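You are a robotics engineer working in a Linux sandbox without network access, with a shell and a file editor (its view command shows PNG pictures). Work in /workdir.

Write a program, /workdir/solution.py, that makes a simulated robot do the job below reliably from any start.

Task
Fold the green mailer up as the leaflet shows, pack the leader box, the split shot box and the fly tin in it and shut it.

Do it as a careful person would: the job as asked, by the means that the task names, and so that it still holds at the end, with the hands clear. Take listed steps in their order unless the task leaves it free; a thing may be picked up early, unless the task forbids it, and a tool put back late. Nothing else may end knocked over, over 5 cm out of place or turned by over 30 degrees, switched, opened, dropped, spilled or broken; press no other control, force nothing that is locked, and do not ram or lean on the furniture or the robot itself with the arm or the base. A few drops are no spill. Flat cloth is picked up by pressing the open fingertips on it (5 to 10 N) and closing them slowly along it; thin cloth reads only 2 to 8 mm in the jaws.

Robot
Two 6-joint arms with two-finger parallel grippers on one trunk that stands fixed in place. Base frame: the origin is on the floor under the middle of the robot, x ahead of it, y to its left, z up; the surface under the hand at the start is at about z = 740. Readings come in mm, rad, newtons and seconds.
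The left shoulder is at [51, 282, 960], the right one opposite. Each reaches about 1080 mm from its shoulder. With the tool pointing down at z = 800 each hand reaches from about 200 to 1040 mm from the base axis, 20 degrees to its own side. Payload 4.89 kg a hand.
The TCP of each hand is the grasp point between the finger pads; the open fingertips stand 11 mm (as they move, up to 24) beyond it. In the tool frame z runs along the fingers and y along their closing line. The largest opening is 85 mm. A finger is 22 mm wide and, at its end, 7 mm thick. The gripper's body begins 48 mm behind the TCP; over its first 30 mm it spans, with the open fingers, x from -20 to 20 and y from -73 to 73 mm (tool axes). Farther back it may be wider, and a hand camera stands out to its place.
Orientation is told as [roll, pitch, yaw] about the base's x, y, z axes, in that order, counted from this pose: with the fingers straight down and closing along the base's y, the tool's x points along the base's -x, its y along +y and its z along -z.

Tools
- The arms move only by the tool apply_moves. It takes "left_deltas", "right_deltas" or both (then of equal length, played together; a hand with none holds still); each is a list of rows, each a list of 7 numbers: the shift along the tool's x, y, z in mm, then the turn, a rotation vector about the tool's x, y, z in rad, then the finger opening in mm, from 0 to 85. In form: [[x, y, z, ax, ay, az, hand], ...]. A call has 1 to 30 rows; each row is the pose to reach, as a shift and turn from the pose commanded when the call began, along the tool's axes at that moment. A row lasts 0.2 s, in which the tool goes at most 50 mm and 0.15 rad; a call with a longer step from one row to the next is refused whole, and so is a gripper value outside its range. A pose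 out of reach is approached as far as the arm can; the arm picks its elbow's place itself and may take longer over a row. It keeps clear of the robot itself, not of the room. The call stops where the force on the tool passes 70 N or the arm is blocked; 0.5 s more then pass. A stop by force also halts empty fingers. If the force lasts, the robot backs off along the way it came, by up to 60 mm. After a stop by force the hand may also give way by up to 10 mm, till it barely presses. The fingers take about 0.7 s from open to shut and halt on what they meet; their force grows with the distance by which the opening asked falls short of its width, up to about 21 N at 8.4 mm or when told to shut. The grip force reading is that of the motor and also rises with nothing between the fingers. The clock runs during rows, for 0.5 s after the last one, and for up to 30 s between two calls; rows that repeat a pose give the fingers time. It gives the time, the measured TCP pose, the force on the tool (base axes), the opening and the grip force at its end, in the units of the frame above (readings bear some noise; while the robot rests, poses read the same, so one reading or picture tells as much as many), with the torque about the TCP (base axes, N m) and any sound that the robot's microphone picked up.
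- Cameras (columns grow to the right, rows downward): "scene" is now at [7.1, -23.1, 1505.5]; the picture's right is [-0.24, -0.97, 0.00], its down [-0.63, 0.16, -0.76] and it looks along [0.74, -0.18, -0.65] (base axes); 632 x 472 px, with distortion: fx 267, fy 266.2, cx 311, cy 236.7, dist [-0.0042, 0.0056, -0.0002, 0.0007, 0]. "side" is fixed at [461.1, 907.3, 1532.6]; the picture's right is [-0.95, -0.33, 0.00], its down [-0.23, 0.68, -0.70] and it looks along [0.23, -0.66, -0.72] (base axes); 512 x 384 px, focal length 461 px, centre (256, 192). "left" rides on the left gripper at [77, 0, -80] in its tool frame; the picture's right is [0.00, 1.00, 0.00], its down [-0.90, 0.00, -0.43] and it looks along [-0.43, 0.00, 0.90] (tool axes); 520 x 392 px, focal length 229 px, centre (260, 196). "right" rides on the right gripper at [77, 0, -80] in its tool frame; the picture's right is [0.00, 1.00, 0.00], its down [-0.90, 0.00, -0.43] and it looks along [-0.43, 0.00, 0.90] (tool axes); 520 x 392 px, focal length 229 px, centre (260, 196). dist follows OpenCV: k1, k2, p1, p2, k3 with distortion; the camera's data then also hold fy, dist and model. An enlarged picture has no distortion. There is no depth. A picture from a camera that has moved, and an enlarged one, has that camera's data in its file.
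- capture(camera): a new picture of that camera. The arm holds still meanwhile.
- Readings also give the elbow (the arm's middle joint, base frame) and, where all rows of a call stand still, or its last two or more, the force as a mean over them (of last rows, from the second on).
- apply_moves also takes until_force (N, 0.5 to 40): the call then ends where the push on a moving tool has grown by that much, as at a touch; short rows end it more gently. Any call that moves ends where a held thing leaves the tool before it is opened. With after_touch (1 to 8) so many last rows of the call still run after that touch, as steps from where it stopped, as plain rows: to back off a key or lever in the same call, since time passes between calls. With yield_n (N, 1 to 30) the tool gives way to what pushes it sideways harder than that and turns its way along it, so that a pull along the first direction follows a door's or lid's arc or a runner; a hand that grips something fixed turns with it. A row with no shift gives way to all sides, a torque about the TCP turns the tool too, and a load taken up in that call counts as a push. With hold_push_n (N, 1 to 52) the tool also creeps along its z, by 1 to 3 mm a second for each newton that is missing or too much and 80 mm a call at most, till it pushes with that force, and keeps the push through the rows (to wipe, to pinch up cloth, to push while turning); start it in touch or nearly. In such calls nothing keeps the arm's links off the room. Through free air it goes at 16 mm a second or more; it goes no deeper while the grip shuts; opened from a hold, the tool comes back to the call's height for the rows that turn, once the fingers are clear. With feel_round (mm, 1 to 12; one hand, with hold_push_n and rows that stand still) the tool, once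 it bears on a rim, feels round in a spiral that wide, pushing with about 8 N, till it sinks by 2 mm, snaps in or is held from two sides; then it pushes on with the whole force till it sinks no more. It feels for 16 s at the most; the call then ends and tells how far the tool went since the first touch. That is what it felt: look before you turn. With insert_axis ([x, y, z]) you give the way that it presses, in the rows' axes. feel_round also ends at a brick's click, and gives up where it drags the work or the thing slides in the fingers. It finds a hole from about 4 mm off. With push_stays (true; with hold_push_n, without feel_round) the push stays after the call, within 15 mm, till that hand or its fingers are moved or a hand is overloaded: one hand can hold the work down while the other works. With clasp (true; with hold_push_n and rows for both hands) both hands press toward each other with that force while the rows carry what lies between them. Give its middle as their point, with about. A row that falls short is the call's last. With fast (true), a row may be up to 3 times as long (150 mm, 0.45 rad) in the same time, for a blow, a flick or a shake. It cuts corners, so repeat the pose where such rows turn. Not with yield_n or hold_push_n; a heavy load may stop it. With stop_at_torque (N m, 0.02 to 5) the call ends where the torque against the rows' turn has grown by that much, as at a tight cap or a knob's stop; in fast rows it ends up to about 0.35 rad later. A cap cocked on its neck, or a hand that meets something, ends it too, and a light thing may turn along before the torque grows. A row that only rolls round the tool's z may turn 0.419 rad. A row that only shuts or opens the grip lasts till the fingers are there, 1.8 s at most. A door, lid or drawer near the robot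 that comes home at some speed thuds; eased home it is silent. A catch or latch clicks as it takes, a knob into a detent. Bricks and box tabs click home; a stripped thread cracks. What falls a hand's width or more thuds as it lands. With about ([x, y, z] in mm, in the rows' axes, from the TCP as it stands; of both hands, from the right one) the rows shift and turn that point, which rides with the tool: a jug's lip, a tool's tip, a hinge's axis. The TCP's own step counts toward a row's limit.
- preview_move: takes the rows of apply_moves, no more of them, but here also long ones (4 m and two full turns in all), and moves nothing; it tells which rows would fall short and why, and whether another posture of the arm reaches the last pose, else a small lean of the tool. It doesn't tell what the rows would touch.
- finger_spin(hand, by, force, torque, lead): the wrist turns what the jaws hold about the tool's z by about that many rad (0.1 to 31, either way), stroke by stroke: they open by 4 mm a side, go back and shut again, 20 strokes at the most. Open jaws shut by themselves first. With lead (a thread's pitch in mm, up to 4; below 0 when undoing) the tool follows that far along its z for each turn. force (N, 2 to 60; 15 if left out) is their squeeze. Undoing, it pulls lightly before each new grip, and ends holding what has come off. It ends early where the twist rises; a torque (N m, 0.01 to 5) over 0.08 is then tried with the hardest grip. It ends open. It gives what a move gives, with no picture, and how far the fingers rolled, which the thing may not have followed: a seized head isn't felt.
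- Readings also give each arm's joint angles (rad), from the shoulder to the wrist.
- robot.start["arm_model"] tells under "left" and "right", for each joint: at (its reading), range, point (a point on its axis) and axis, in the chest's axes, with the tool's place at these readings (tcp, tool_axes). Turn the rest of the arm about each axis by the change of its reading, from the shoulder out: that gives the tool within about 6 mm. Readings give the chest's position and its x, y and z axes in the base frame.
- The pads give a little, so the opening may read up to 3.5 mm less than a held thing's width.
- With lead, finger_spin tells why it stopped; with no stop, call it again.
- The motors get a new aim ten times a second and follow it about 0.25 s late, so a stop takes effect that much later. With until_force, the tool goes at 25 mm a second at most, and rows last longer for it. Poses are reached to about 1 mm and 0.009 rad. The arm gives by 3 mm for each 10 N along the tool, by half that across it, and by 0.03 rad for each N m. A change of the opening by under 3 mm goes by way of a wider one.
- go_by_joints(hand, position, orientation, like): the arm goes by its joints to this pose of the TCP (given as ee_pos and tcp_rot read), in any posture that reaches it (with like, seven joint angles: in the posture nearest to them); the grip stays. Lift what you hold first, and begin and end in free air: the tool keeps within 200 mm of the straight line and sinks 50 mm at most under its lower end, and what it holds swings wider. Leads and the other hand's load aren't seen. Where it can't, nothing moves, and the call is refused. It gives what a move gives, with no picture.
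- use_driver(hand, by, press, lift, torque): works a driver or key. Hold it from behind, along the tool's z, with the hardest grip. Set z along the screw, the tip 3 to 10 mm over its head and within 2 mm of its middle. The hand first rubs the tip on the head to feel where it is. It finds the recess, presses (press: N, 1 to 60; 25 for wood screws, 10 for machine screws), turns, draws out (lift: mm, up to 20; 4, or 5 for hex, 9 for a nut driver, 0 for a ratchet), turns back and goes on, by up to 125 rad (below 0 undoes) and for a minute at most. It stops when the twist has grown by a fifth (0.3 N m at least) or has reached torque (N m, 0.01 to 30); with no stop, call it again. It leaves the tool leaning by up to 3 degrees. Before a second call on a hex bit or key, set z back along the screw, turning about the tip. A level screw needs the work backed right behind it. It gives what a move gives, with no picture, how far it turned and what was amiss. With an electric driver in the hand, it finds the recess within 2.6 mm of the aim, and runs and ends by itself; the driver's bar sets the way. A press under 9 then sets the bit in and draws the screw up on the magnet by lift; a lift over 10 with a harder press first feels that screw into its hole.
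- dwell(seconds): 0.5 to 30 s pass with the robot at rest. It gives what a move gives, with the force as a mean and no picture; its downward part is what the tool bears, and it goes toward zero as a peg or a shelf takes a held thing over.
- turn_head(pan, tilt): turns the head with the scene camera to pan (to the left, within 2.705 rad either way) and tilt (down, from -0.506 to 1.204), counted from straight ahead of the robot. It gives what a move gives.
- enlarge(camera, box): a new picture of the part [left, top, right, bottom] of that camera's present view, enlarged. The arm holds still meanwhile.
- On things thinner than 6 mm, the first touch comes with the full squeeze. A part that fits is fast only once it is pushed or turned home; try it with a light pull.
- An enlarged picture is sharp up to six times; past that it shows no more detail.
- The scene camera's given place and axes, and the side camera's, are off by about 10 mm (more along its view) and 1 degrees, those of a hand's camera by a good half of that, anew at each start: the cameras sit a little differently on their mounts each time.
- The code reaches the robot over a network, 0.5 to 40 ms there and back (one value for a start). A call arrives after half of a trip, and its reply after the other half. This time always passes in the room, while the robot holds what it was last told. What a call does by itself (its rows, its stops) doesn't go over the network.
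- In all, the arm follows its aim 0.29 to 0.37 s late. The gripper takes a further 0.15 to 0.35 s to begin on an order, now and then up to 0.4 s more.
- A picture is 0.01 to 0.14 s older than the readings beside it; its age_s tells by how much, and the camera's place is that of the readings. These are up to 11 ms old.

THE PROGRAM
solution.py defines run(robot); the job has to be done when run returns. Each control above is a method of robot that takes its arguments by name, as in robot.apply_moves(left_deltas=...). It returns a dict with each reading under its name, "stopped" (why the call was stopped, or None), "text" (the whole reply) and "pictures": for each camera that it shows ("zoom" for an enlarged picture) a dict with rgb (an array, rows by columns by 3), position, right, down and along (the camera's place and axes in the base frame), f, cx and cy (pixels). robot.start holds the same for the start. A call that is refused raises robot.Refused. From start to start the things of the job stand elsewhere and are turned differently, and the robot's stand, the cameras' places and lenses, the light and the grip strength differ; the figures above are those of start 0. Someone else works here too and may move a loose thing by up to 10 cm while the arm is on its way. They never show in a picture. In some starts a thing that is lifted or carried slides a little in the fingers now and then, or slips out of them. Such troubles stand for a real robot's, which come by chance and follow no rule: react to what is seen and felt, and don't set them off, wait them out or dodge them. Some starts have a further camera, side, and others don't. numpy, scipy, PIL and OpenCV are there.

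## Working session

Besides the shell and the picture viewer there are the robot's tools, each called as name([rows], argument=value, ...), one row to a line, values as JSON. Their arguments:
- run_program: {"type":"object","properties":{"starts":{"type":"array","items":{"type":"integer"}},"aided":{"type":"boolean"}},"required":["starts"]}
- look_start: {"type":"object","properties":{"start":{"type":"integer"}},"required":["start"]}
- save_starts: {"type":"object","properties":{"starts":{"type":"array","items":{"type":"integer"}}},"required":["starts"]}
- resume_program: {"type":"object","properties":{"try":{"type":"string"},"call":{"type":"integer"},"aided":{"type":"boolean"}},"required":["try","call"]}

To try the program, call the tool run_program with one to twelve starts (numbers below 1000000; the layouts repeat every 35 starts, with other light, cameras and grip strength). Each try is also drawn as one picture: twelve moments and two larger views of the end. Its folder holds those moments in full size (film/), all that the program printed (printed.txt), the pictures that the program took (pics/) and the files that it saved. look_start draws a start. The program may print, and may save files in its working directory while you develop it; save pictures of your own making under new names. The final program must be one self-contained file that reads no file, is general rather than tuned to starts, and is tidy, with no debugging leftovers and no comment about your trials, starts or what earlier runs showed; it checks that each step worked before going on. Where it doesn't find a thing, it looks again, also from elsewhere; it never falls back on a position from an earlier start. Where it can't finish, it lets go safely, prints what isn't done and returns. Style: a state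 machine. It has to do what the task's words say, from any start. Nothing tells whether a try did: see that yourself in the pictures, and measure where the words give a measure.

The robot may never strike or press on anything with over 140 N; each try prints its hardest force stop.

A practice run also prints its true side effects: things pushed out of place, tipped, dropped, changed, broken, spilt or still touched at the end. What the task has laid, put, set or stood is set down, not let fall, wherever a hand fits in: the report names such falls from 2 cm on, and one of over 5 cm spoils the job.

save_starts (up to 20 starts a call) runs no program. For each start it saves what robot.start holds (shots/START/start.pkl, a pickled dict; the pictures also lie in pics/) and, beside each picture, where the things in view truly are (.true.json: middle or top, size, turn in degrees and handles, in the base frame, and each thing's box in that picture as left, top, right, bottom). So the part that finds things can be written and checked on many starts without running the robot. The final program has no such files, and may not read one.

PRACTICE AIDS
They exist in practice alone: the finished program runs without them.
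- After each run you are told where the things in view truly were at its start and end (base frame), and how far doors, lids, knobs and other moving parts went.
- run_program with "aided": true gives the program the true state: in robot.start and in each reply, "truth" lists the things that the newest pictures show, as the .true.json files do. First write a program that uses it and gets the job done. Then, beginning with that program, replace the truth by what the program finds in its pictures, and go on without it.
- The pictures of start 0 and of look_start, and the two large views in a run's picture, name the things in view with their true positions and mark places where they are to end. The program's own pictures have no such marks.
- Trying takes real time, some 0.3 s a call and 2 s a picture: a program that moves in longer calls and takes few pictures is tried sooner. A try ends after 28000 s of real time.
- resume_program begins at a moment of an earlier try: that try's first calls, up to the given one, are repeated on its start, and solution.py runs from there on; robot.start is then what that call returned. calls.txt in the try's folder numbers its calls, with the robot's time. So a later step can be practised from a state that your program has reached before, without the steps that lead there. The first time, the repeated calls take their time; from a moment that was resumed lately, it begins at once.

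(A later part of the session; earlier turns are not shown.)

```bash
cd /workdir; cat dev/p2_eyes.py
```

```text
# ---------------------------------------------------------------- pictures

CAMERAS = ("scene", "left", "right")


def sample(image, pixels):
    pixels = np.asarray(pixels, np.float32)
    return cv2.remap(image, pixels[..., 0], pixels[..., 1], cv2.INTER_LINEAR, borderMode=cv2.BORDER_REPLICATE)


def best_match(candidates):
    return max(candidates, key=lambda candidate: candidate[1])


def camera_frame(picture):
    return frame(np.column_stack([picture[key] for key in ("right", "down", "along")]), picture["position"])


def pinhole(pose, f, centre, points):
    local = carry(np.linalg.inv(pose), points)
    return centre + f * local[..., :2] / np.maximum(local[..., 2:], 1)


def tint(rgb):
    """Red and blue against green, as logarithms: much the same in light and in shade."""
    rgb = cv2.GaussianBlur(rgb.astype(np.float32), (0, 0), 0.7) + 4
    return np.log(rgb[..., [0, 2]] / rgb[..., 1:2])


class View:
    """A picture, with its colours told relative to that of the table."""

    def __init__(self, camera, picture, wood, mounts):
        self.camera, self.mounts = camera, mounts
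        self.given = camera_frame(picture)
        self.f, self.centre = picture["f"], vec(picture["cx"], picture["cy"]) - 0.5
        self.size = vec(*picture["rgb"].shape[1::-1])
        self.levels = np.log(np.float32(picture["rgb"]) + 30)
        self.light = np.log(picture["rgb"].mean(axis=2, dtype=np.float32) + 4)
        self.tint = tint(picture["rgb"]) - np.float32(wood)
        self.green = np.clip(self.tint @ np.float32([-2.2, -1.2]), 0, 1)

    @property
    def pose(self):
        return self.given @ self.mounts[self.camera]

    def project(self, points):
        return pinhole(self.pose, self.f, self.centre, points)

    def shows(self, pixels, margin=0):
        return ((pixels >= margin) & (pixels <= self.size - 1 - margin)).all(axis=-1)


class Eyes:
    """Takes enlarged pictures and keeps what is learnt about the cameras."""

    def __init__(self, robot, hands):
        self.robot, self.hands = robot, hands
        self.lenses = dict(robot.start["pictures"])
        self.seats = {hand: np.linalg.inv(hands.tool(hand)) @ camera_frame(self.lenses[hand]) for hand in HANDS}
        self.mounts = {camera: np.eye(4) for camera in CAMERAS}
        self.wood = {}
        self.bare_table = Chart((600, -500), (1000, 300), 10).points().reshape(-1, 3)

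    def turn_head(self, pan, tilt):
        self.hands.note(self.robot.turn_head(pan=pan, tilt=tilt))
        self.lenses["scene"] = self.robot.capture(camera="scene")["pictures"]["scene"]

    def view(self, camera, points):
        """A view that just takes in the points."""
        lens = self.lenses[camera]
        pose = self.hands.tool(camera) @ self.seats[camera] if camera in HANDS else camera_frame(lens)
        pixels = pinhole(pose @ self.mounts[camera], lens["f"], vec(lens["cx"], lens["cy"]), points)
        size = vec(*lens["rgb"].shape[1::-1])
        low = np.clip(pixels.min(axis=0), 0, size - 40)
        high = np.clip(pixels.max(axis=0), low + 40, size)
        picture = self.robot.enlarge(camera=camera, box=[int(value) for value in (*low, *high)])["pictures"]["zoom"]
        if camera not in self.wood:
            plain = View(camera, picture, (0, 0), self.mounts)
            pixels = plain.project(self.bare_table)
            self.wood[camera] = np.median(sample(plain.tint, pixels[None, plain.shows(pixels)])[0], axis=0)
        return View(camera, picture, self.wood[camera], self.mounts)


class Chart:
    """A grid on the table; its rows run along x and its columns along y."""

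    def __init__(self, low, high, cell):
        self.low, self.cell = vec(*low), cell
        self.x, self.y = np.meshgrid(*(np.arange(a, b, cell) for a, b in zip(low, high)), indexing="ij")

    def points(self, height=0.0):
        return np.dstack([self.x, self.y, np.full(self.x.shape, TABLE_Z + height)])

    def pixels(self, view, height=0.0):
        return view.project(self.points(height))

    def cells(self, points):
        return ((np.asarray(points)[..., :2] - self.low) / self.cell)[..., ::-1]

    def cover(self, polygons):
        return filled(self.x.shape, [self.cells(polygon) for polygon in polygons])

    def distance(self, mask):
        return self.cell * cv2.distanceTransform(np.uint8(~mask), cv2.DIST_L2, 5)

    def away_from(self, point):
        return np.hypot(self.x - point[0], self.y - point[1])


TABLE = Chart((300, -860), (1200, 700), 4.0)


def filled(shape, polygons):
    mask = np.zeros(shape, np.uint8)
    for polygon in polygons:
        cv2.fillPoly(mask, [np.int32(np.clip(polygon, -1e4, 1e4) * 16)], 1, shift=4)
    return mask > 0


def patches(mask, least):
    """The connected patches of a mask with at least so many cells, the largest first."""
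    count, labels, stats, _ = cv2.connectedComponentsWithStats(np.uint8(mask))
    areas = stats[:, cv2.CC_STAT_AREA]
    return [labels == i for i in sorted(range(1, count), key=lambda i: -areas[i]) if areas[i] >= least]


def find_table(view):
    """The x of the table's near edge and the y of its right end."""
    light = cv2.blur(sample(view.light, TABLE.pixels(view)), (2, 2))
    x, y = TABLE.x[:, 0], TABLE.y[0]
    rise = np.median((np.roll(light, -2, 0) - np.roll(light, 2, 0))[:, abs(y) < 450], axis=1)
    edge = x[np.argmax(np.convolve(rise, np.ones(4), "same") * (x > 330) * (x < 750))]
    rise = np.median((np.roll(light, -2, 1) - np.roll(light, 2, 1))[x > edge + 100], axis=0)
    return edge, y[np.argmax(np.convolve(rise, np.ones(4), "same") * (y > -830) * (y < -450))]


def find_clutter(view):
    """Where the table is hidden by something, going by its colour and by dark marks."""
    pixels = TABLE.pixels(view)
    light = sample(view.light, pixels)
    marked = cv2.morphologyEx(light, cv2.MORPH_BLACKHAT, np.ones((7, 7), np.uint8)) > 0.22
    return marked | (np.linalg.norm(sample(view.tint, pixels) - np.float32([0.03, -0.07]), axis=2) > 0.21)


# ---------------------------------------------------------------- seeing the mailer

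def build_rim():
    """Points round every panel: its number, the point, the way out and whether the card is cut there."""
    rows = []
    for number, panel in enumerate(PANELS.values()):
        for a, b in zip(panel.outline, np.roll(panel.outline, -1, axis=0)):
            count = int(np.linalg.norm(b - a) / 7.5)
            out = unit((b - a)[::-1] * (1, -1))
            if within(panel.outline, ((a + b) / 2 + out / 2)[None])[0]:
                out = -out
            rows += [(number, *(a + (b - a) * (i + 0.5) / count), CARD / 2, *out, 0) for i in range(count)]
    rows = np.array(rows)
    joined = np.any([within(panel.outline, rows[:, 1:3] + rows[:, 4:6]) for panel in PANELS.values()], axis=0)
    return rows[:, 0].astype(int), rows[:, 1:4], rows[:, 4:7], ~joined


RIM_PANEL, RIM_POINT, RIM_OUT, RIM_CUT = build_rim()


class Mailer:
    """Where the mailer lies and how far each of its creases is folded."""

    def __init__(self, x, y, yaw, angles):
        self.x, self.y, self.yaw = x, y, yaw
        self.angles = {name: angles.get(name, 0.0) for name in PANELS if name != "base"}
        self.place = table_frame(x, y, yaw)
        self.frames = self.place @ np.array(list(panel_frames(angles).values()))

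    def bent(self, changes):
        return Mailer(self.x, self.y, self.yaw, {**self.angles, **changes})

    def moved(self, dx, dy, dyaw):
        return Mailer(self.x + dx, self.y + dy, self.yaw + dyaw, self.angles)

    def outlines(self):
        return [carry(f, np.insert(panel.outline, 2, CARD / 2, axis=1)) for f, panel in zip(self.frames, PANELS.values())]

    def rim(self, which, points):
        frames = self.frames[RIM_PANEL[which]]
        return np.einsum("nij,nj->ni", frames[:, :3, :3], points) + frames[:, :3, 3]

    def depth(self, eye, points):
        """How far behind each point the ray from the eye first meets the card."""
        distance = np.linalg.norm(points - eye, axis=1)
        first = np.full(len(points), np.inf)
        for inverse, panel in zip(np.linalg.inv(self.frames), PANELS.values()):
            start, ray = carry(inverse, eye), (points - eye) @ inverse[:3, :3].T
            t = (CARD / 2 - start[2]) / (ray[:, 2] + 1e-9)
            hit = (t > 0) & within(panel.outline, start + t[:, None] * ray)
            first[hit] = np.minimum(first, (t - 1) * distance)[hit]
        return first

    def edges(self, view):
        """The rim points at which green should be seen to end, their pixels and a millimetre outward in pixels."""
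        eye, every = view.pose[:3, 3], np.arange(len(RIM_POINT))
        rotations = self.frames[RIM_PANEL, :3, :3]
        sight = np.einsum("nij,ni->nj", rotations, eye - self.rim(every, RIM_POINT))
        distance = np.linalg.norm(sight, axis=1, keepdims=True)
        sight /= distance
        face = np.sign(sight[:, 2:])
        facing = (sight * RIM_OUT).sum(axis=1, keepdims=True)
        across = RIM_OUT * abs(sight[:, 2:]) - face * facing * Z
        across /= np.linalg.norm(across, axis=1, keepdims=True) + 1e-9
        flat = RIM_POINT + face * CARD / 2 * Z
        points, beyond = self.rim(every, flat), self.rim(every, flat + 4.5 * across)
        pixels = view.project(points)
        seen = (self.depth(eye, self.rim(every, flat - 2 * across)) > -1) & (abs(sight[:, 2]) > 0.12) & view.shows(pixels, 8)
        behind = self.depth(eye, beyond)
        seen &= np.isinf(behind) | (RIM_CUT & (facing[:, 0] > 0.4) & (behind > -5))
        return every[seen], flat[seen], pixels[seen], (view.project(beyond) - pixels)[seen] / 4.5


def edge_search(view, pixels, outward, reach):
    """How far outward from each pixel the green ends, and how clearly."""
    offsets = np.arange(-reach - 1.5, reach + 1.51, 0.25)
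    green = sample(view.green, pixels[:, None] + offsets[:, None] * outward[:, None])
    drop, offsets = green[:, :-12] - green[:, 12:], offsets[6:-6]
    best = np.argmax(cv2.blur(drop, (7, 1)) * (1 - 0.5 * (offsets / reach) ** 2), axis=1)
    return offsets[best], drop[np.arange(len(best)), best]


def support(mailer, views):
    """For every edge point that should be seen, whether it is."""
    found = [[False]]
    for view in views:
        which, _, pixels, outward = mailer.edges(view)
        if len(which):
            found.append(edge_search(view, pixels, outward, 1.5)[1] > 0.3)
    return np.concatenate(found)


def fit_edges(mailer, views, reaches, creases=(), cameras=()):
    """Fits the mailer's place, the named creases and the named cameras' mounts to the edges in the views."""
    mounts = views[0].mounts
    first = dict(mounts)
    spread = np.concatenate([(1, 30, 30, 10), np.full(len(creases), 6), np.tile((6, 6, 6, 0.7, 0.7, 0.7), len(cameras))])

    def apply(change):
        for camera, six in zip(cameras, change[4 + len(creases):].reshape(-1, 6)):
            mounts[camera] = first[camera] @ frame(cv2.Rodrigues(np.radians(six[3:]))[0], six[:3])
        angles = {name: mailer.angles[name] + by for name, by in zip(creases, change[4:])}
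        return Mailer(mailer.x + change[1], mailer.y + change[2], mailer.yaw + change[3], {**mailer.angles, **angles})

    def misses(change):
        model = apply(change)
        return np.concatenate([((view.project(model.rim(which, flat)) - found) * across).sum(axis=1) + change[0]
                               for view, which, flat, found, across in matches])

    change = np.zeros(len(spread))
    for reach in reaches:
        model, matches = apply(change), []
        for view in views:
            which, flat, pixels, outward = model.edges(view)
            if len(which):
                offset, clarity = edge_search(view, pixels, outward, reach)
                along = view.project(model.rim(which, flat + np.cross(RIM_OUT[which], Z))) - pixels
                across = along[:, ::-1] * (1, -1)
                across /= (across * outward).sum(axis=1, keepdims=True)
                clear = clarity > 0.3
                matches.append((view, which[clear], flat[clear], (pixels + offset[:, None] * outward)[clear], across[clear]))
        if not matches:
            break
        miss = misses(change)
        slopes = np.column_stack([(misses(change + 0.05 * one) - miss) / 0.05 for one in np.eye(len(change))])
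        step = np.zeros(len(change))
        for scale in np.geomspace(reach, max(0.8, reach / 5), 4):
            weighted = slopes.T * 0.3 / (1 + ((miss + slopes @ step) / scale) ** 2) ** 2
            step = -np.linalg.solve(weighted @ slopes + np.diag(spread ** -2.0), weighted @ miss + change / spread ** 2)
        change = change + step
    return apply(change)


def silhouette(mailer, view, shrink=3):
    return filled(view.green[::shrink, ::shrink].shape, [view.project(outline) / shrink for outline in mailer.outlines()])


def overlap(a, b):
    return (a & b).sum() / max(1, (a | b).sum())


def likeness(mailer, views):
    """How well the mailer's edges and its silhouette match the views."""
    cover = np.mean([overlap(silhouette(mailer, view), view.green[::3, ::3] > 0.5) for view in views])
    return cover + (support(mailer, views) - 0.5).sum() / 500


def follow(guesses, views, creases):
    """The first guess, fitted; or a clearly better match from another guess or with the named creases less folded."""
    def refit(mailer):
        return fit_edges(fit_edges(mailer, views, (12, 8)), views, (8, 5, 3, 2), list(mailer.angles))

    def best(mailers):
        return max(mailers, key=lambda mailer: likeness(mailer, views))

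    fits = list(map(refit, guesses))
    expected = fits[0]
    for name in creases:
        shortfalls = steps(max(guess.angles[name] for guess in guesses), -15, 7)
        fits = [refit(best([fit] + [fit.bent({name: angle}) for angle in shortfalls])) for fit in fits]
    return best(fits) if likeness(best(fits), views) > likeness(expected, views) + 0.055 else expected


def locate_mailer(view, angles):
    """Searches the whole view for a mailer folded so. Gives it and how well it matches."""
    def on_table(mask):
        ray = view.pose[:3, :3] @ vec(*(np.argwhere(mask).mean(axis=0)[::-1] - view.centre), view.f)
        return (view.pose[:3, 3] + ray * (TABLE_Z - view.pose[2, 3]) / ray[2])[:2]

    best = None, 0.0
    green = cv2.morphologyEx(np.uint8(cv2.blur(view.green, (3, 3)) > 0.55), cv2.MORPH_OPEN, np.ones((3, 3), np.uint8))
    for patch in patches(green, 400)[:3]:
        middle = on_table(patch)
        for yaw in range(-270, 90, 6):
            mailer = Mailer(*middle, yaw, angles)
            shape = silhouette(mailer, view, 1)
            if shape.any():
                mailer = mailer.moved(*(middle - on_table(shape)), 0)
                best = best_match([best, (mailer, overlap(silhouette(mailer, view, 1), patch))])
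    return best


# ---------------------------------------------------------------- seeing the things

def thing_outline(name, lying):
    thing = THINGS[name]
    ring = np.column_stack(cos_sin(np.arange(0, 360, 15)))
    if thing.length > thing.width:
        ring /= abs(ring).max(axis=1, keepdims=True)
    return carry(lying, np.insert(ring * (thing.length / 2, thing.width / 2), 2, thing.height, axis=1))


def thing_colour(view, name):
    red, blue = view.tint[..., 0], view.tint[..., 1]
    if name == "leader box":
        return (red > 0.17) & (red + 0.3 * blue > 0.12)
    if name == "split shot box":
        return (blue > 0.42) & (red < -0.22)
    return (red < -0.07) & (blue > 0.09) & (blue < 0.38) & (red > -0.33)


def grain(image):
    """The squared slope of an image as complex numbers, alike for a rise and a fall across the same line."""
    along_x, along_y = np.gradient(np.atleast_3d(cv2.GaussianBlur(np.float32(image), (0, 0), 1.0)), axis=(0, 1))
    return ((along_x + 1j * along_y) ** 2).sum(axis=2)


def find_thing(view, name, chart, floor=0.0):
    """The frame of a thing on the chart and how well the outline and the colour of its top match there."""
    def matching(image, stencil):
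        return cv2.filter2D(np.float32(image), -1, np.float32(stencil), borderType=cv2.BORDER_CONSTANT)

    thing = THINGS[name]
    pixels = chart.pixels(view, floor + thing.height)
    edges = grain(sample(view.levels, pixels))
    edges *= view.shows(pixels) / (abs(edges) + 0.0012)
    colour = sample(np.float32(thing_colour(view, name)), pixels) * view.shows(pixels)
    reach = chart.cell * (55 // chart.cell)
    patch, best = Chart((-reach, -reach), (reach + 0.1, reach + 0.1), chart.cell), (None, 0.0)
    for yaw in range(0, 180, 2 if thing.length > thing.width else 180):
        c, s = cos_sin(yaw)
        u, v = c * patch.x + s * patch.y, c * patch.y - s * patch.x
        inward = (np.minimum(thing.length / 2 - abs(u), thing.width / 2 - abs(v)) if thing.length > thing.width
                  else thing.width / 2 - np.hypot(u, v))
        top = np.clip(inward / chart.cell + 0.5, 0, 1)
        outline = grain(top)
        outline /= abs(outline).sum()
        match = (matching(edges.real, outline.real) + matching(edges.imag, outline.imag)
                 + 0.5 * matching(colour, top / top.sum() - (1 - top) / (1 - top).sum()))
        cell = np.argmax(match)
        if match.flat[cell] > best[1]:
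            best = table_frame(chart.x.flat[cell], chart.y.flat[cell], yaw), match.flat[cell]
    return best
```

```bash
cd /workdir; cat dev/p3_bench.py; sed -n 1,330p dev/p4_job.py
```

```text
# ---------------------------------------------------------------- room on the table

SHOULDERS = {"left": vec(60, 420), "right": vec(60, -420)}
REACH = 890.0
BLANK_MIDDLE = vec(0, 40, 0)
WORK_HALF_WIDTH = 280.0
SQUARE = -90.0

# Inner corners of the blank's outline, each with the outward directions of its two edges; opposite ones cage it.
Nook = namedtuple("Nook", "corner normals")
CAGES = [(Nook(vec(-s * 141, -52.7), np.array([(-s, 0), (0, -1)])), Nook(vec(s * u, v), np.array([(s, 0), (s * du, dv)])))[::order]
         for s in (-1, 1) for order in (-1, 1) for u, v, du, dv in ((141, 52.7, 0, 1), (87.1, 207.5, 0.34, 0.94))]


def nearer_hand(point):
    return "left" if point[1] > 0 else "right"


def roll_of(pose):
    """How far a hand is turned from having its camera toward the robot."""
    return np.degrees(np.arctan2(-pose.axes[1, 0], -pose.axes[0, 0]))


def hand_balls(pose):
    """Middles and radii of balls that together enclose a hand."""
    half = pose.gap / 2
    balls = np.array([(0, half + 1, 8, 10), (0, half + 3, 28, 12), (0, half + 18, 55, 18), (0, 50, 88, 25),
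                      (0, 0, 110, 45), (0, 0, 170, 45), (0, 0, 230, 55), (80, 0, 125, 30), (-40, 0, 125, 25)])
    balls = np.vstack([balls * (1, side, -1, 1) for side in (-1, 1)])
    return pose.tip + balls[:, :3] @ pose.axes.T, balls[:, 3]


def station_of(mailer):
    """The x and y of the blank's middle, and its yaw."""
    return vec(*carry(mailer.place, BLANK_MIDDLE)[:2], SQUARE + wrapped(mailer.yaw - SQUARE))


def travel_of(change):
    """About how far the blank's rim goes between two stations."""
    return np.linalg.norm(change * (1, 1, 4))


def blank_points(stations, points):
    """Points of the flat blank at each station."""
    c, s = cos_sin(stations[:, 2:])
    u, v = (np.reshape(points, (-1, 3)) - BLANK_MIDDLE).T[:2]
    return stations[:, None, :2] + np.dstack([c * u - s * v, s * u + c * v])


def nook_tips(stations, nook, play):
    """Where shut upright fingertips stand in a nook at each station."""
    c, s = cos_sin(stations[:, 2:])
    u, v = nook.normals.T
    normals = np.dstack([c * u - s * v, s * u + c * v])
    offsets = np.linalg.solve(normals, abs(normals) @ [[PAD_HALF_WIDTH], [PAD_THICKNESS]] + play)
    return blank_points(stations, (*nook.corner, 0))[:, 0] + offsets[..., 0]


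class Bench:
    """The table as surveyed: its near edge, its right end and the room left by what is not part of the job."""

    def __init__(self, view, mailer, things):
        self.edge, self.end = find_table(view)
        top = (TABLE.x > self.edge + 20) & (TABLE.y > self.end + 20)
        top &= TABLE.distance(TABLE.cover(mailer.outlines())) > 10
        top &= TABLE.distance(TABLE.cover([thing_outline(*thing) for thing in things.items()])) > 35
        self.room = TABLE.distance(np.any([TABLE.y < self.end] + patches(find_clutter(view) & top, 120), axis=0))
        self.bare = TABLE.points()[top & (self.room > 20)][::7]

    def room_at(self, points):
        return sample(self.room, TABLE.cells(points))

    def crowding(self, stations, margin):
        return lack(self.room_at(blank_points(stations, RIM_POINT[RIM_CUT][::3])).min(axis=1), margin)

    def workplace(self):
        """The station at which to fold: square to the robot, on the table, with room for both arms."""
        grid = Chart((self.edge + 120, -150), (800, 100), 5)
        x, y = grid.x.ravel(), grid.y.ravel()
        stations = np.column_stack([x, y, np.full(len(x), SQUARE)])
        cost = (self.crowding(stations, 35) ** 2 + 0.2 * abs(x - 670) + 1.5 * lack(x, self.edge + 150)
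                + 0.3 * abs(y) + 3 * lack(y, self.end + 580))
        return stations[np.argmin(cost)]

    def slide_path(self, mailer, goal, things):
        """The stations that take the blank to a spot where it can be turned, and on to the goal."""
        def by_way_of(spot):
            corners = [start, vec(*spot, start[2]), vec(*spot, goal[2]), goal]
            return np.vstack([np.linspace(a, b, int(np.ceil(travel_of(b - a) / 20)), endpoint=False)
                              for a, b in zip(corners, corners[1:])] + [goal])

        def cost(stations):
            rim = blank_points(stations, RIM_POINT[RIM_CUT][::3])
            met = sum(np.linalg.norm(rim - lying[:2, 3], axis=2).min() < 65 for lying in things.values())
            strain = lack(np.max([self.leeway(cage, stations) for cage in CAGES], axis=0), 20)
            overhang = lack(rim[..., 0].min(), self.edge - 25)
            return (self.crowding(stations, 30) ** 2 + strain ** 2 + 2).sum() + 3 * overhang + 30 * met

        start = station_of(mailer)
        spots = Chart((self.edge + 150, -220), (765, 120), 20)
        return min(map(by_way_of, [start[:2], goal[:2], *zip(spots.x.ravel(), spots.y.ravel())]), key=cost)

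    def leeway(self, cage, stations):
        """By how much, at each station, both fingertips of a cage are within reach, on the table and uncrossed."""
        left, right = tips = [nook_tips(stations, nook, 10) for nook in cage]
        return np.min([left[:, 1] - right[:, 1] - 30, left[:, 0] - self.edge + 15, right[:, 0] - self.edge + 15]
                      + [REACH + 20 - np.linalg.norm(tip - SHOULDERS[hand], axis=1) for hand, tip in zip(HANDS, tips)], axis=0)

    def stroke(self, stations):
        """The cage in which the hands can follow the stations farthest, and these stations."""
        def extent(cage):
            leeway = self.leeway(cage, stations)
            return np.cumprod(leeway > 0).sum(), leeway.min()

        cage = max(CAGES, key=extent)
        return cage, stations[:extent(cage)[0]]

    @staticmethod
    def needed_room(stations):
        """How far each spot is from the room needed to slide the blank so and to fold it at the end."""
        swept = TABLE.cover([outline for panel in PANELS.values()
                             for outline in blank_points(stations, np.insert(panel.outline, 2, 0, axis=1))])
        return np.minimum(TABLE.distance(swept) - 20, abs(TABLE.y - stations[-1, 1]) - WORK_HALF_WIDTH).astype(np.float32)

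    def parking_spot(self, name, things, stations):
        """A free place near a thing that is in the way."""
        now = things[name][:2, 3]
        hand = nearer_hand(now)
        faults = [lack(self.needed_room(stations), 60), lack(self.room, 90), lack(TABLE.x, self.edge + 90),
                  lack(TABLE.y, self.end + 200), lack(REACH, TABLE.away_from(SHOULDERS[hand]))]
        faults += [lack(TABLE.away_from(lying[:2, 3]), 115) for other, lying in things.items() if other != name]
        best = np.argmin(TABLE.away_from(now) + sum(fault * (5 + fault) for fault in faults))
        return table_frame(TABLE.x.flat[best], TABLE.y.flat[best], SQUARE)

    def in_the_way(self, things, stations):
        needed = self.needed_room(stations)
        return [name for name, lying in things.items() if sample(needed, TABLE.cells(thing_outline(name, lying)[None])).min() < 0]

    def awkwardness(self, hand, pose, obstacles):
        """How badly a pose at the table suits: too near something, too far out, or leaning away from the robot."""
        middles, radii = hand_balls(pose)
        gaps = np.minimum(np.linalg.norm(middles[:, None] - obstacles, axis=2).min(axis=1), self.room_at(middles[None])[0])
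        wrist = (pose.tip - 260 * pose.axes[:, 2])[:2]
        return (lack((gaps - radii).min(), 15) ** 2 + 3 * lack(wrist[1], self.end + 170) + lack(125, abs(roll_of(pose))) ** 2
                + 3 * lack(REACH, np.linalg.norm(wrist - SHOULDERS[hand])) + 0.5 * np.linalg.norm(wrist - SHOULDERS[hand] / 3))


# ---------------------------------------------------------------- moving and looking about the mailer

def blend(at, stations, values):
    return vec(*(np.interp(at, stations, column) for column in zip(*values)))


def standing(u, v, axes, gap, height):
    """The pose whose lowest fingertip corner is at that height."""
    return Pose(vec(u, v, height + reach_toward(axes, -Z, gap)), axes, gap)


def aside(hand):
    return Pose(vec(SIDE[hand] * 220, -50, 130), aim(Z, -Y), 0)


def lookout(hand):
    s = SIDE[hand]
    return Pose(vec(s * 180, -70, 240), aim((0.25 * s, -0.1, 1), (s, -0.45, 0)), 85)


def home(hand):
    """A pose in the base frame, clear of the table and out of the head's view."""
    return Pose(vec(480, -SIDE[hand] * 340, 1150), TOOL_DOWN, 85)


class Worker:
    """Keeps track of the mailer and moves the hands along poses given in its frame."""

    def __init__(self, robot):
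        self.hands = Hands(robot)
        self.eyes = Eyes(robot, self.hands)
        self.mailer = self.bench = None
        self.folded = {}

    @property
    def place(self):
        return self.mailer.place

    @property
    def angles(self):
        return self.mailer.angles

    def bent(self, changes):
        return {**self.angles, **changes}

    def local(self, pose):
        return placed(np.linalg.inv(self.place), pose)

    def at(self, hand):
        return self.local(self.hands.aimed[hand])

    def really_at(self, hand):
        return self.local(self.hands.measured(hand))

    def felt(self, hand):
        return self.place[:3, :3].T @ self.hands.force(hand)

    def go(self, paths, step=45.0):
        through = self.hands.move({hand: [placed(self.place, pose) for pose in path] for hand, path in paths.items()}, step)
        if self.hands.lost_load():
            raise Failure(f"the {self.hands.load.name} is not in the fingers")
        if not through:
            raise Failure("a hand was held up on its way")

    def lower(self, hand, pose):
        """Toward a pose, till the hand or its load meets something."""
        self.hands.move({hand: [placed(self.place, pose)]}, 3, until_force=5)

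    def travel(self, targets, height=100.0):
        """Up, across and down to each hand's pose, turning the way that the wrist allows."""
        paths = {}
        for hand, pose in targets.items():
            up, over = (shifted(end, lack(end.tip[2], height) * Z) for end in (self.at(hand), pose))
            paths[hand] = [up, over, pose]
            if abs(roll_of(placed(self.place, up)) - roll_of(placed(self.place, over))) > 160:
                paths[hand].insert(1, Pose((up.tip + over.tip) / 2, self.local(home(hand)).axes, pose.gap))
        self.go(paths)

    def go_home(self):
        self.hands.move({hand: [home(hand)] for hand in HANDS})

    def let_go(self):
        """Takes a load back to where it stood, eases both hands off whatever they touch and lifts them clear."""
        if self.hands.load and not self.hands.lost_load():
            with suppress(Failure):
                self.travel({self.hands.load.hand: self.hands.load.taken_from})
        self.hands.load, paths = None, {}
        for hand in HANDS:
            gap = self.hands.gap(hand)
            now = self.hands.measured(hand, min(85, gap + 12) if gap > 1.5 else 0)
            back = shifted(now, -now.axes[:, 2] * np.clip(TABLE_Z + 240 - now.tip[2], 0, 75))
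            paths[hand] = [now, now, now, back, shifted(back, lack(back.tip[2], TABLE_Z + 240) * Z)]
        self.hands.move(paths, step=15)

    def viewpoint(self, hand, target, distance, axes):
        """The pose from which a hand's camera looks straight at the target."""
        seat = self.eyes.seats[hand]
        return Pose(target - axes @ (seat[:3, 3] + distance * seat[:3, 2] - tip_length(85) * Z), axes, 85)

    def view(self, camera, margin=30):
        return self.eyes.view(camera, widened(np.vstack(self.mailer.outlines()), margin))

    def overview(self):
        self.go_home()
        return self.eyes.view("scene", Chart((400, -800), (1200, 640), 20).points().reshape(-1, 3))

    def observe(self, expected):
        """Looks with all three cameras where the mailer is now, and whether the creases are folded as expected."""
        guesses = [Mailer(self.mailer.x, self.mailer.y, self.mailer.yaw, {**self.folded, **expected}), self.mailer]
        for _ in range(3):
            self.travel({hand: lookout(hand) for hand in HANDS})
            extent = widened(np.vstack([outline for guess in guesses for outline in guess.outlines()]), 30)
            views = [self.eyes.view(camera, extent) for camera in CAMERAS]
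            mailer = follow(guesses, views, expected)
            if support(mailer, views).mean() > 0.62:
                self.mailer = mailer
                return views
            view = self.overview()
            found, _ = best_match(locate_mailer(view, guess.angles) for guess in guesses)
            if found:
                found = fit_edges(found, [view], (15, 8, 4))
                guesses = [found.bent(guess.angles) for guess in guesses]
        raise Failure("the mailer cannot be made out")

    def confirm(self, expected, tolerance, besides=()):
        """Checks that a fold has taken, and notes it together with the creases that it bends by the way."""
        self.folded.update(besides)
        self.observe(expected)
        for name, angle in expected.items():
            if self.angles[name] < angle - tolerance:
                raise Failure(f"the {name} stays at {self.angles[name]:.0f} degrees")
        self.folded.update(expected)


# ---------------------------------------------------------------- folding

LID_SPRUNG_BACK = {"back wall": 91, "lid": 51, "tuck flap": 55}


def side_angles(hand, outer, top, inner):
    return {hand + " outer wall": outer, hand + " wall top": top, hand + " inner wall": inner}


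def beside_edge(name, offset):
    panel = PANELS[name]
    tip = vec(*panel.hinge[:2], 8) + offset + panel.outward * (panel.length + PAD_HALF_WIDTH + 8)
    return Pose(tip, aim(Z, panel.outward), 0)


def scoop(name, offset, radius, angle, lean):
    """A fingertip under a panel that is hinged on the table, leaning away from its crease."""
    panel = PANELS[name]
    c, s = cos_sin(lean)
    axes = aim(s * panel.outward + c * Z, panel.outward)
    c, s = cos_sin(angle)
    corner = panel.hinge + offset + panel.outward * (radius * c + CARD / 2 * s) + Z * (radius * s - CARD / 2 * c)
    tip = corner + PAD_HALF_WIDTH * axes[:, 0]
    return Pose(vec(*tip[:2], max(tip[2], 1 + reach_toward(axes, -Z))), axes, 0)


def spanning(hand, point, finger, lean, gap):
    """The jaws open along v with one fingertip, the near (1) or the far (-1), at a point."""
    c, s = cos_sin(lean)
    return Pose(point + finger * gap / 2 * vec(0, c, s), aim((0, -s, c), SIDE[hand] * X), gap)


class Folder(Worker):
    """The folds of the leaflet. Card springs back, so each is bent well past its angle and held there."""

    def bear_down(self, hand, force):
        now = self.at(hand)
        self.go({hand: [pressing(standing(*now.tip[:2], now.axes, now.gap, CARD), -force * Z)]}, step=6)

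    def let_up(self, hand):
        now = self.at(hand)
        self.go({hand: [standing(*self.really_at(hand).tip[:2], now.axes, now.gap, 12)]}, step=12)

    def rub_up(self, hand, name, offset, squeeze, angle):
        """Presses a fingertip against a flat panel's edge and rubs it up along its arc."""
        panel = PANELS[name]
        outward, length, axes = panel.outward, panel.length, aim(Z, panel.outward)

        def on_arc(a, radius):
            c, s = cos_sin(a)
            return Pose(hinge + outward * (radius * c + PAD_HALF_WIDTH) + Z * (radius * s - 1.3), axes, 0)

        hinge = panel.hinge + offset
        if carry(panel_frames(self.angles)[name], hinge + length * outward)[2] > 17:
            return
        for attempt in range(3):
            bite = 2.5
            self.go({hand: [on_arc(0, length + 8), on_arc(0, length - bite)]}, step=4)
            for _ in range(4):
                missing = squeeze + 2 * attempt - self.felt(hand) @ outward
                if missing < 2:
                    break
                bite += np.clip(missing / 2.2, 1, 5)
                self.go({hand: [on_arc(0, length - bite)] * 2}, step=3)
            error = (self.really_at(hand).tip - hinge) @ outward - PAD_HALF_WIDTH - length
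            if abs(error) > 12:
                raise Failure(f"the edge of the {name} is not felt where it was seen")
            hinge, bite = hinge + error * outward, bite + error
            self.go({hand: [on_arc(a, length - bite) for a in (*steps(0, 9, 1.5), *steps(9, 30, 3.5))]})
            follows = self.felt(hand) @ outward > 2
            self.go({hand: [on_arc(a, length - np.interp(a, [30, 70], [bite, 2])) for a in steps(30, angle, 5)]})
            self.go({hand: [on_arc(angle - 8, length + 12)] + [on_arc(a, length + 16) for a in steps(angle - 8, 20, 20)]})
            if follows:
                return
        raise Failure(f"the {name} does not come up off the table")

    def raise_front_wall(self):
        name, offset = "front wall", -25 * X

        def under(a, radius=52):
            return scoop(name, offset, radius, a, np.interp(a, [10, 40], [20, 35]))

        self.travel({"left": beside_edge(name, offset), "right": standing(-10, 20, aim((0, 0.5, 1), -Y), 70, 12)})
        self.bear_down("right", 38)
        self.rub_up("left", name, offset, 14, 60)
        self.go({"left": [under(5, 80), under(8, 66), under(8, 55)] + [under(a) for a in steps(8, 152, 7)]})
        self.hands.wait(9)
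        self.go({"left": [under(a) for a in steps(152, 70, 12)] + [under(60, 90)]})
        self.let_up("right")
        self.confirm({name: 86}, 12, {"left front ear": -10, "right front ear": -10})

    def raise_back_wall(self):
        """The back wall has no free edge: one of its ears is raised, pinched and used as a handle."""
        name = "right back ear"

        def on_ear(wall, ear, slant, gap, back=0.0):
            c, s = cos_sin(slant)
            grip = Pose(vec(117, 72, CARD / 2) + back * vec(c, s, 0), aim((c, s, 0), -Y), gap)
            return placed(panel_frames({"back wall": wall, name: ear})[name], grip)

        def swung(wall, gap=0, back=0.0):
            ear = np.interp(wall, [first_wall, 90, 135, 150], [first_ear, 5, -10, -22])
            return on_ear(wall, ear, np.interp(wall, [0, 80], [15, 45]), gap, back)

        first_wall, first_ear = self.angles["back wall"], self.angles[name]
        self.travel({"left": aside("left"), "right": shifted(beside_edge(name, 0), 100 * Z)})
        self.travel({"left": standing(0, 12, aim((0, -0.4, 1), -Y), 70, 12)})
        self.bear_down("left", 35)
        if first_wall < 30:
            first_ear = 48
            self.go({"right": [beside_edge(name, 0)]})
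            self.rub_up("right", name, 0, 8, 60)
            self.go({"right": [scoop(name, 0, 62, 5, 15), scoop(name, 0, 50, 8, 15)]
                     + [scoop(name, 0, 40, a, np.interp(a, [10, 40], [15, 30])) for a in steps(0, 92, 8)]
                     + [scoop(name, 0, 45, 50, 30), scoop(name, 0, 70, 45, 30)]})
        self.go({"right": [swung(first_wall, 24, 45)]})
        self.go({"right": [swung(first_wall, 16)]}, step=10)
        self.go({"right": [swung(first_wall)] * 2})
        self.go({"right": [swung(a) for a in steps(first_wall, 85, 5)]})
        self.let_up("left")
        now = self.at("left")
        self.go({"left": [shifted(now, (0, -15, 90)), shifted(now, (-240, -60, 110))]})
        self.go({"right": [swung(a) for a in steps(85, 150, 5)]})
        self.hands.wait(9)
        self.go({"right": [swung(a) for a in steps(150, 86, 8)]})
        self.go({"right": [swung(86, 20)] * 2 + [swung(86, 20, 60)]})
        self.confirm({"back wall": 85}, 12, {"left back ear": -10, name: 5})

    def fold_ears(self, hand):
        s, other = SIDE[hand], HAND[-SIDE[hand]]
        leans = {"back": ([0, 50, 140], [(1.1 * s, 0, 1), (0.9 * s, -0.35, 1), (0.3 * s, -0.4, 1)]),
                 "front": ([0, 90, 140], [(0.3 * s, -0.45, 1), (0.52 * s, -0.1, 1), (0.45 * s, 0.05, 1)])}

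        def pushing(end, a):
            name, height = f"{hand} {end} ear", np.interp(a, [20, 100, 153], [63, 75, 64])
            spot = (s * 127, height if end == "back" else -height)
            pose = touching(self.bent({name: a}), name, spot, aim(blend(a, *leans[end]), -Y))
            return shifted(pose, lack(pose.tip[2], 7 + reach_toward(pose.axes, -Z)) * Z)

        self.travel({hand: shifted(pushing("back", -35), (s * 45, 0, 20)), other: standing(-s * 175, -5, aim((0, -0.1, 1), -Y), 76, 12)})
        self.bear_down(other, 35)
        for end in ("back", "front"):
            if end == "front":
                self.travel({hand: pushing(end, -35)}, height=85)
            self.go({hand: [pushing(end, a) for a in steps(-40, 153, 8)]})
            self.hands.wait(9)
            self.go({hand: [pushing(end, a) for a in steps(153, 65, 12)]})
        self.let_up(other)
        self.confirm({hand + " back ear": 89, hand + " front ear": 91}, 18, {"front wall": 80, "back wall": 80})

    def straighten_walls(self):
        """Folding the ears leans the walls outward, where the ears' corners would be in the way of the side walls."""
        def on_front(a):
            return touching({"front wall": a}, "front wall", (-40, -104), aim((-0.2, -0.6, 1), -Y))

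        def on_back(a):
            return touching({"back wall": a}, "left lid wing", (-126, 170), aim((-1.2, 0.1, 1), -Y))

        self.travel({"left": on_front(60), "right": standing(175, -5, aim((0, -0.1, 1), -Y), 76, 12)})
        self.bear_down("right", 25)
        self.go({"left": [on_front(a) for a in steps(60, 95, 6)]})
        self.hands.wait(3)
        self.go({"left": [on_front(a) for a in steps(95, 70, 4)]})
        self.travel({"left": shifted(on_back(110), -60 * X)}, height=85)
        self.go({"left": [shifted(on_back(62), -60 * X), on_back(62)] + [on_back(a) for a in steps(62, 97, 4)]})
        self.hands.wait(3)
        self.go({"left": [on_back(a) for a in steps(97, 75, 3)] + [shifted(on_back(75), -60 * X), aside("left")]})
        self.let_up("right")
        self.confirm({"front wall": 85, "back wall": 85}, 4)

    def hold_base(self, hand, pose):
        """Takes one hand to a pose while the other holds the base down."""
        s, other = SIDE[hand], HAND[-SIDE[hand]]
        self.travel({hand: pose, other: standing(-s * 35, 2, aim((-0.08 * s, -0.1, 1), (-0.3 * s, -1, 0)), 0, 12)})
        self.bear_down(other, 30)

    def raise_side(self, hand):
        s = SIDE[hand]
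        inner, outer, offset = hand + " inner wall", hand + " outer wall", -20 * Y

        def raised(wall, gap=0, back=0.0):
            grip = Pose(vec(s * (206 + back - min(wall / 12, 4.5)), 0, CARD / 2), aim((s, -0.3, 0), -Y), gap)
            return placed(panel_frames({outer: wall, inner: np.interp(wall, [first, 90], [45, 4])})[inner], grip)

        first = self.angles[outer] if self.angles[outer] > 8 else 0
        self.hold_base(hand, beside_edge(inner, offset))
        self.rub_up(hand, inner, offset, 9, 70)
        mouth = shifted(raised(first, 30), turn(Y, -s * first) @ (s * 7, 0, -8))
        self.go({hand: [shifted(self.at(hand), lack(self.at(hand).tip[2], 50) * Z), shifted(mouth, (s * 45, 0, 28))]})
        self.go({hand: [mouth]}, step=12)
        self.go({hand: [raised(first, gap) for gap in (20, 8, 0, 0)]})
        self.go({hand: [raised(a) for a in steps(first, 91, 6)]})
        self.hands.wait(2)
        self.go({hand: [raised(a) for a in steps(91, 48, 10)]})
```

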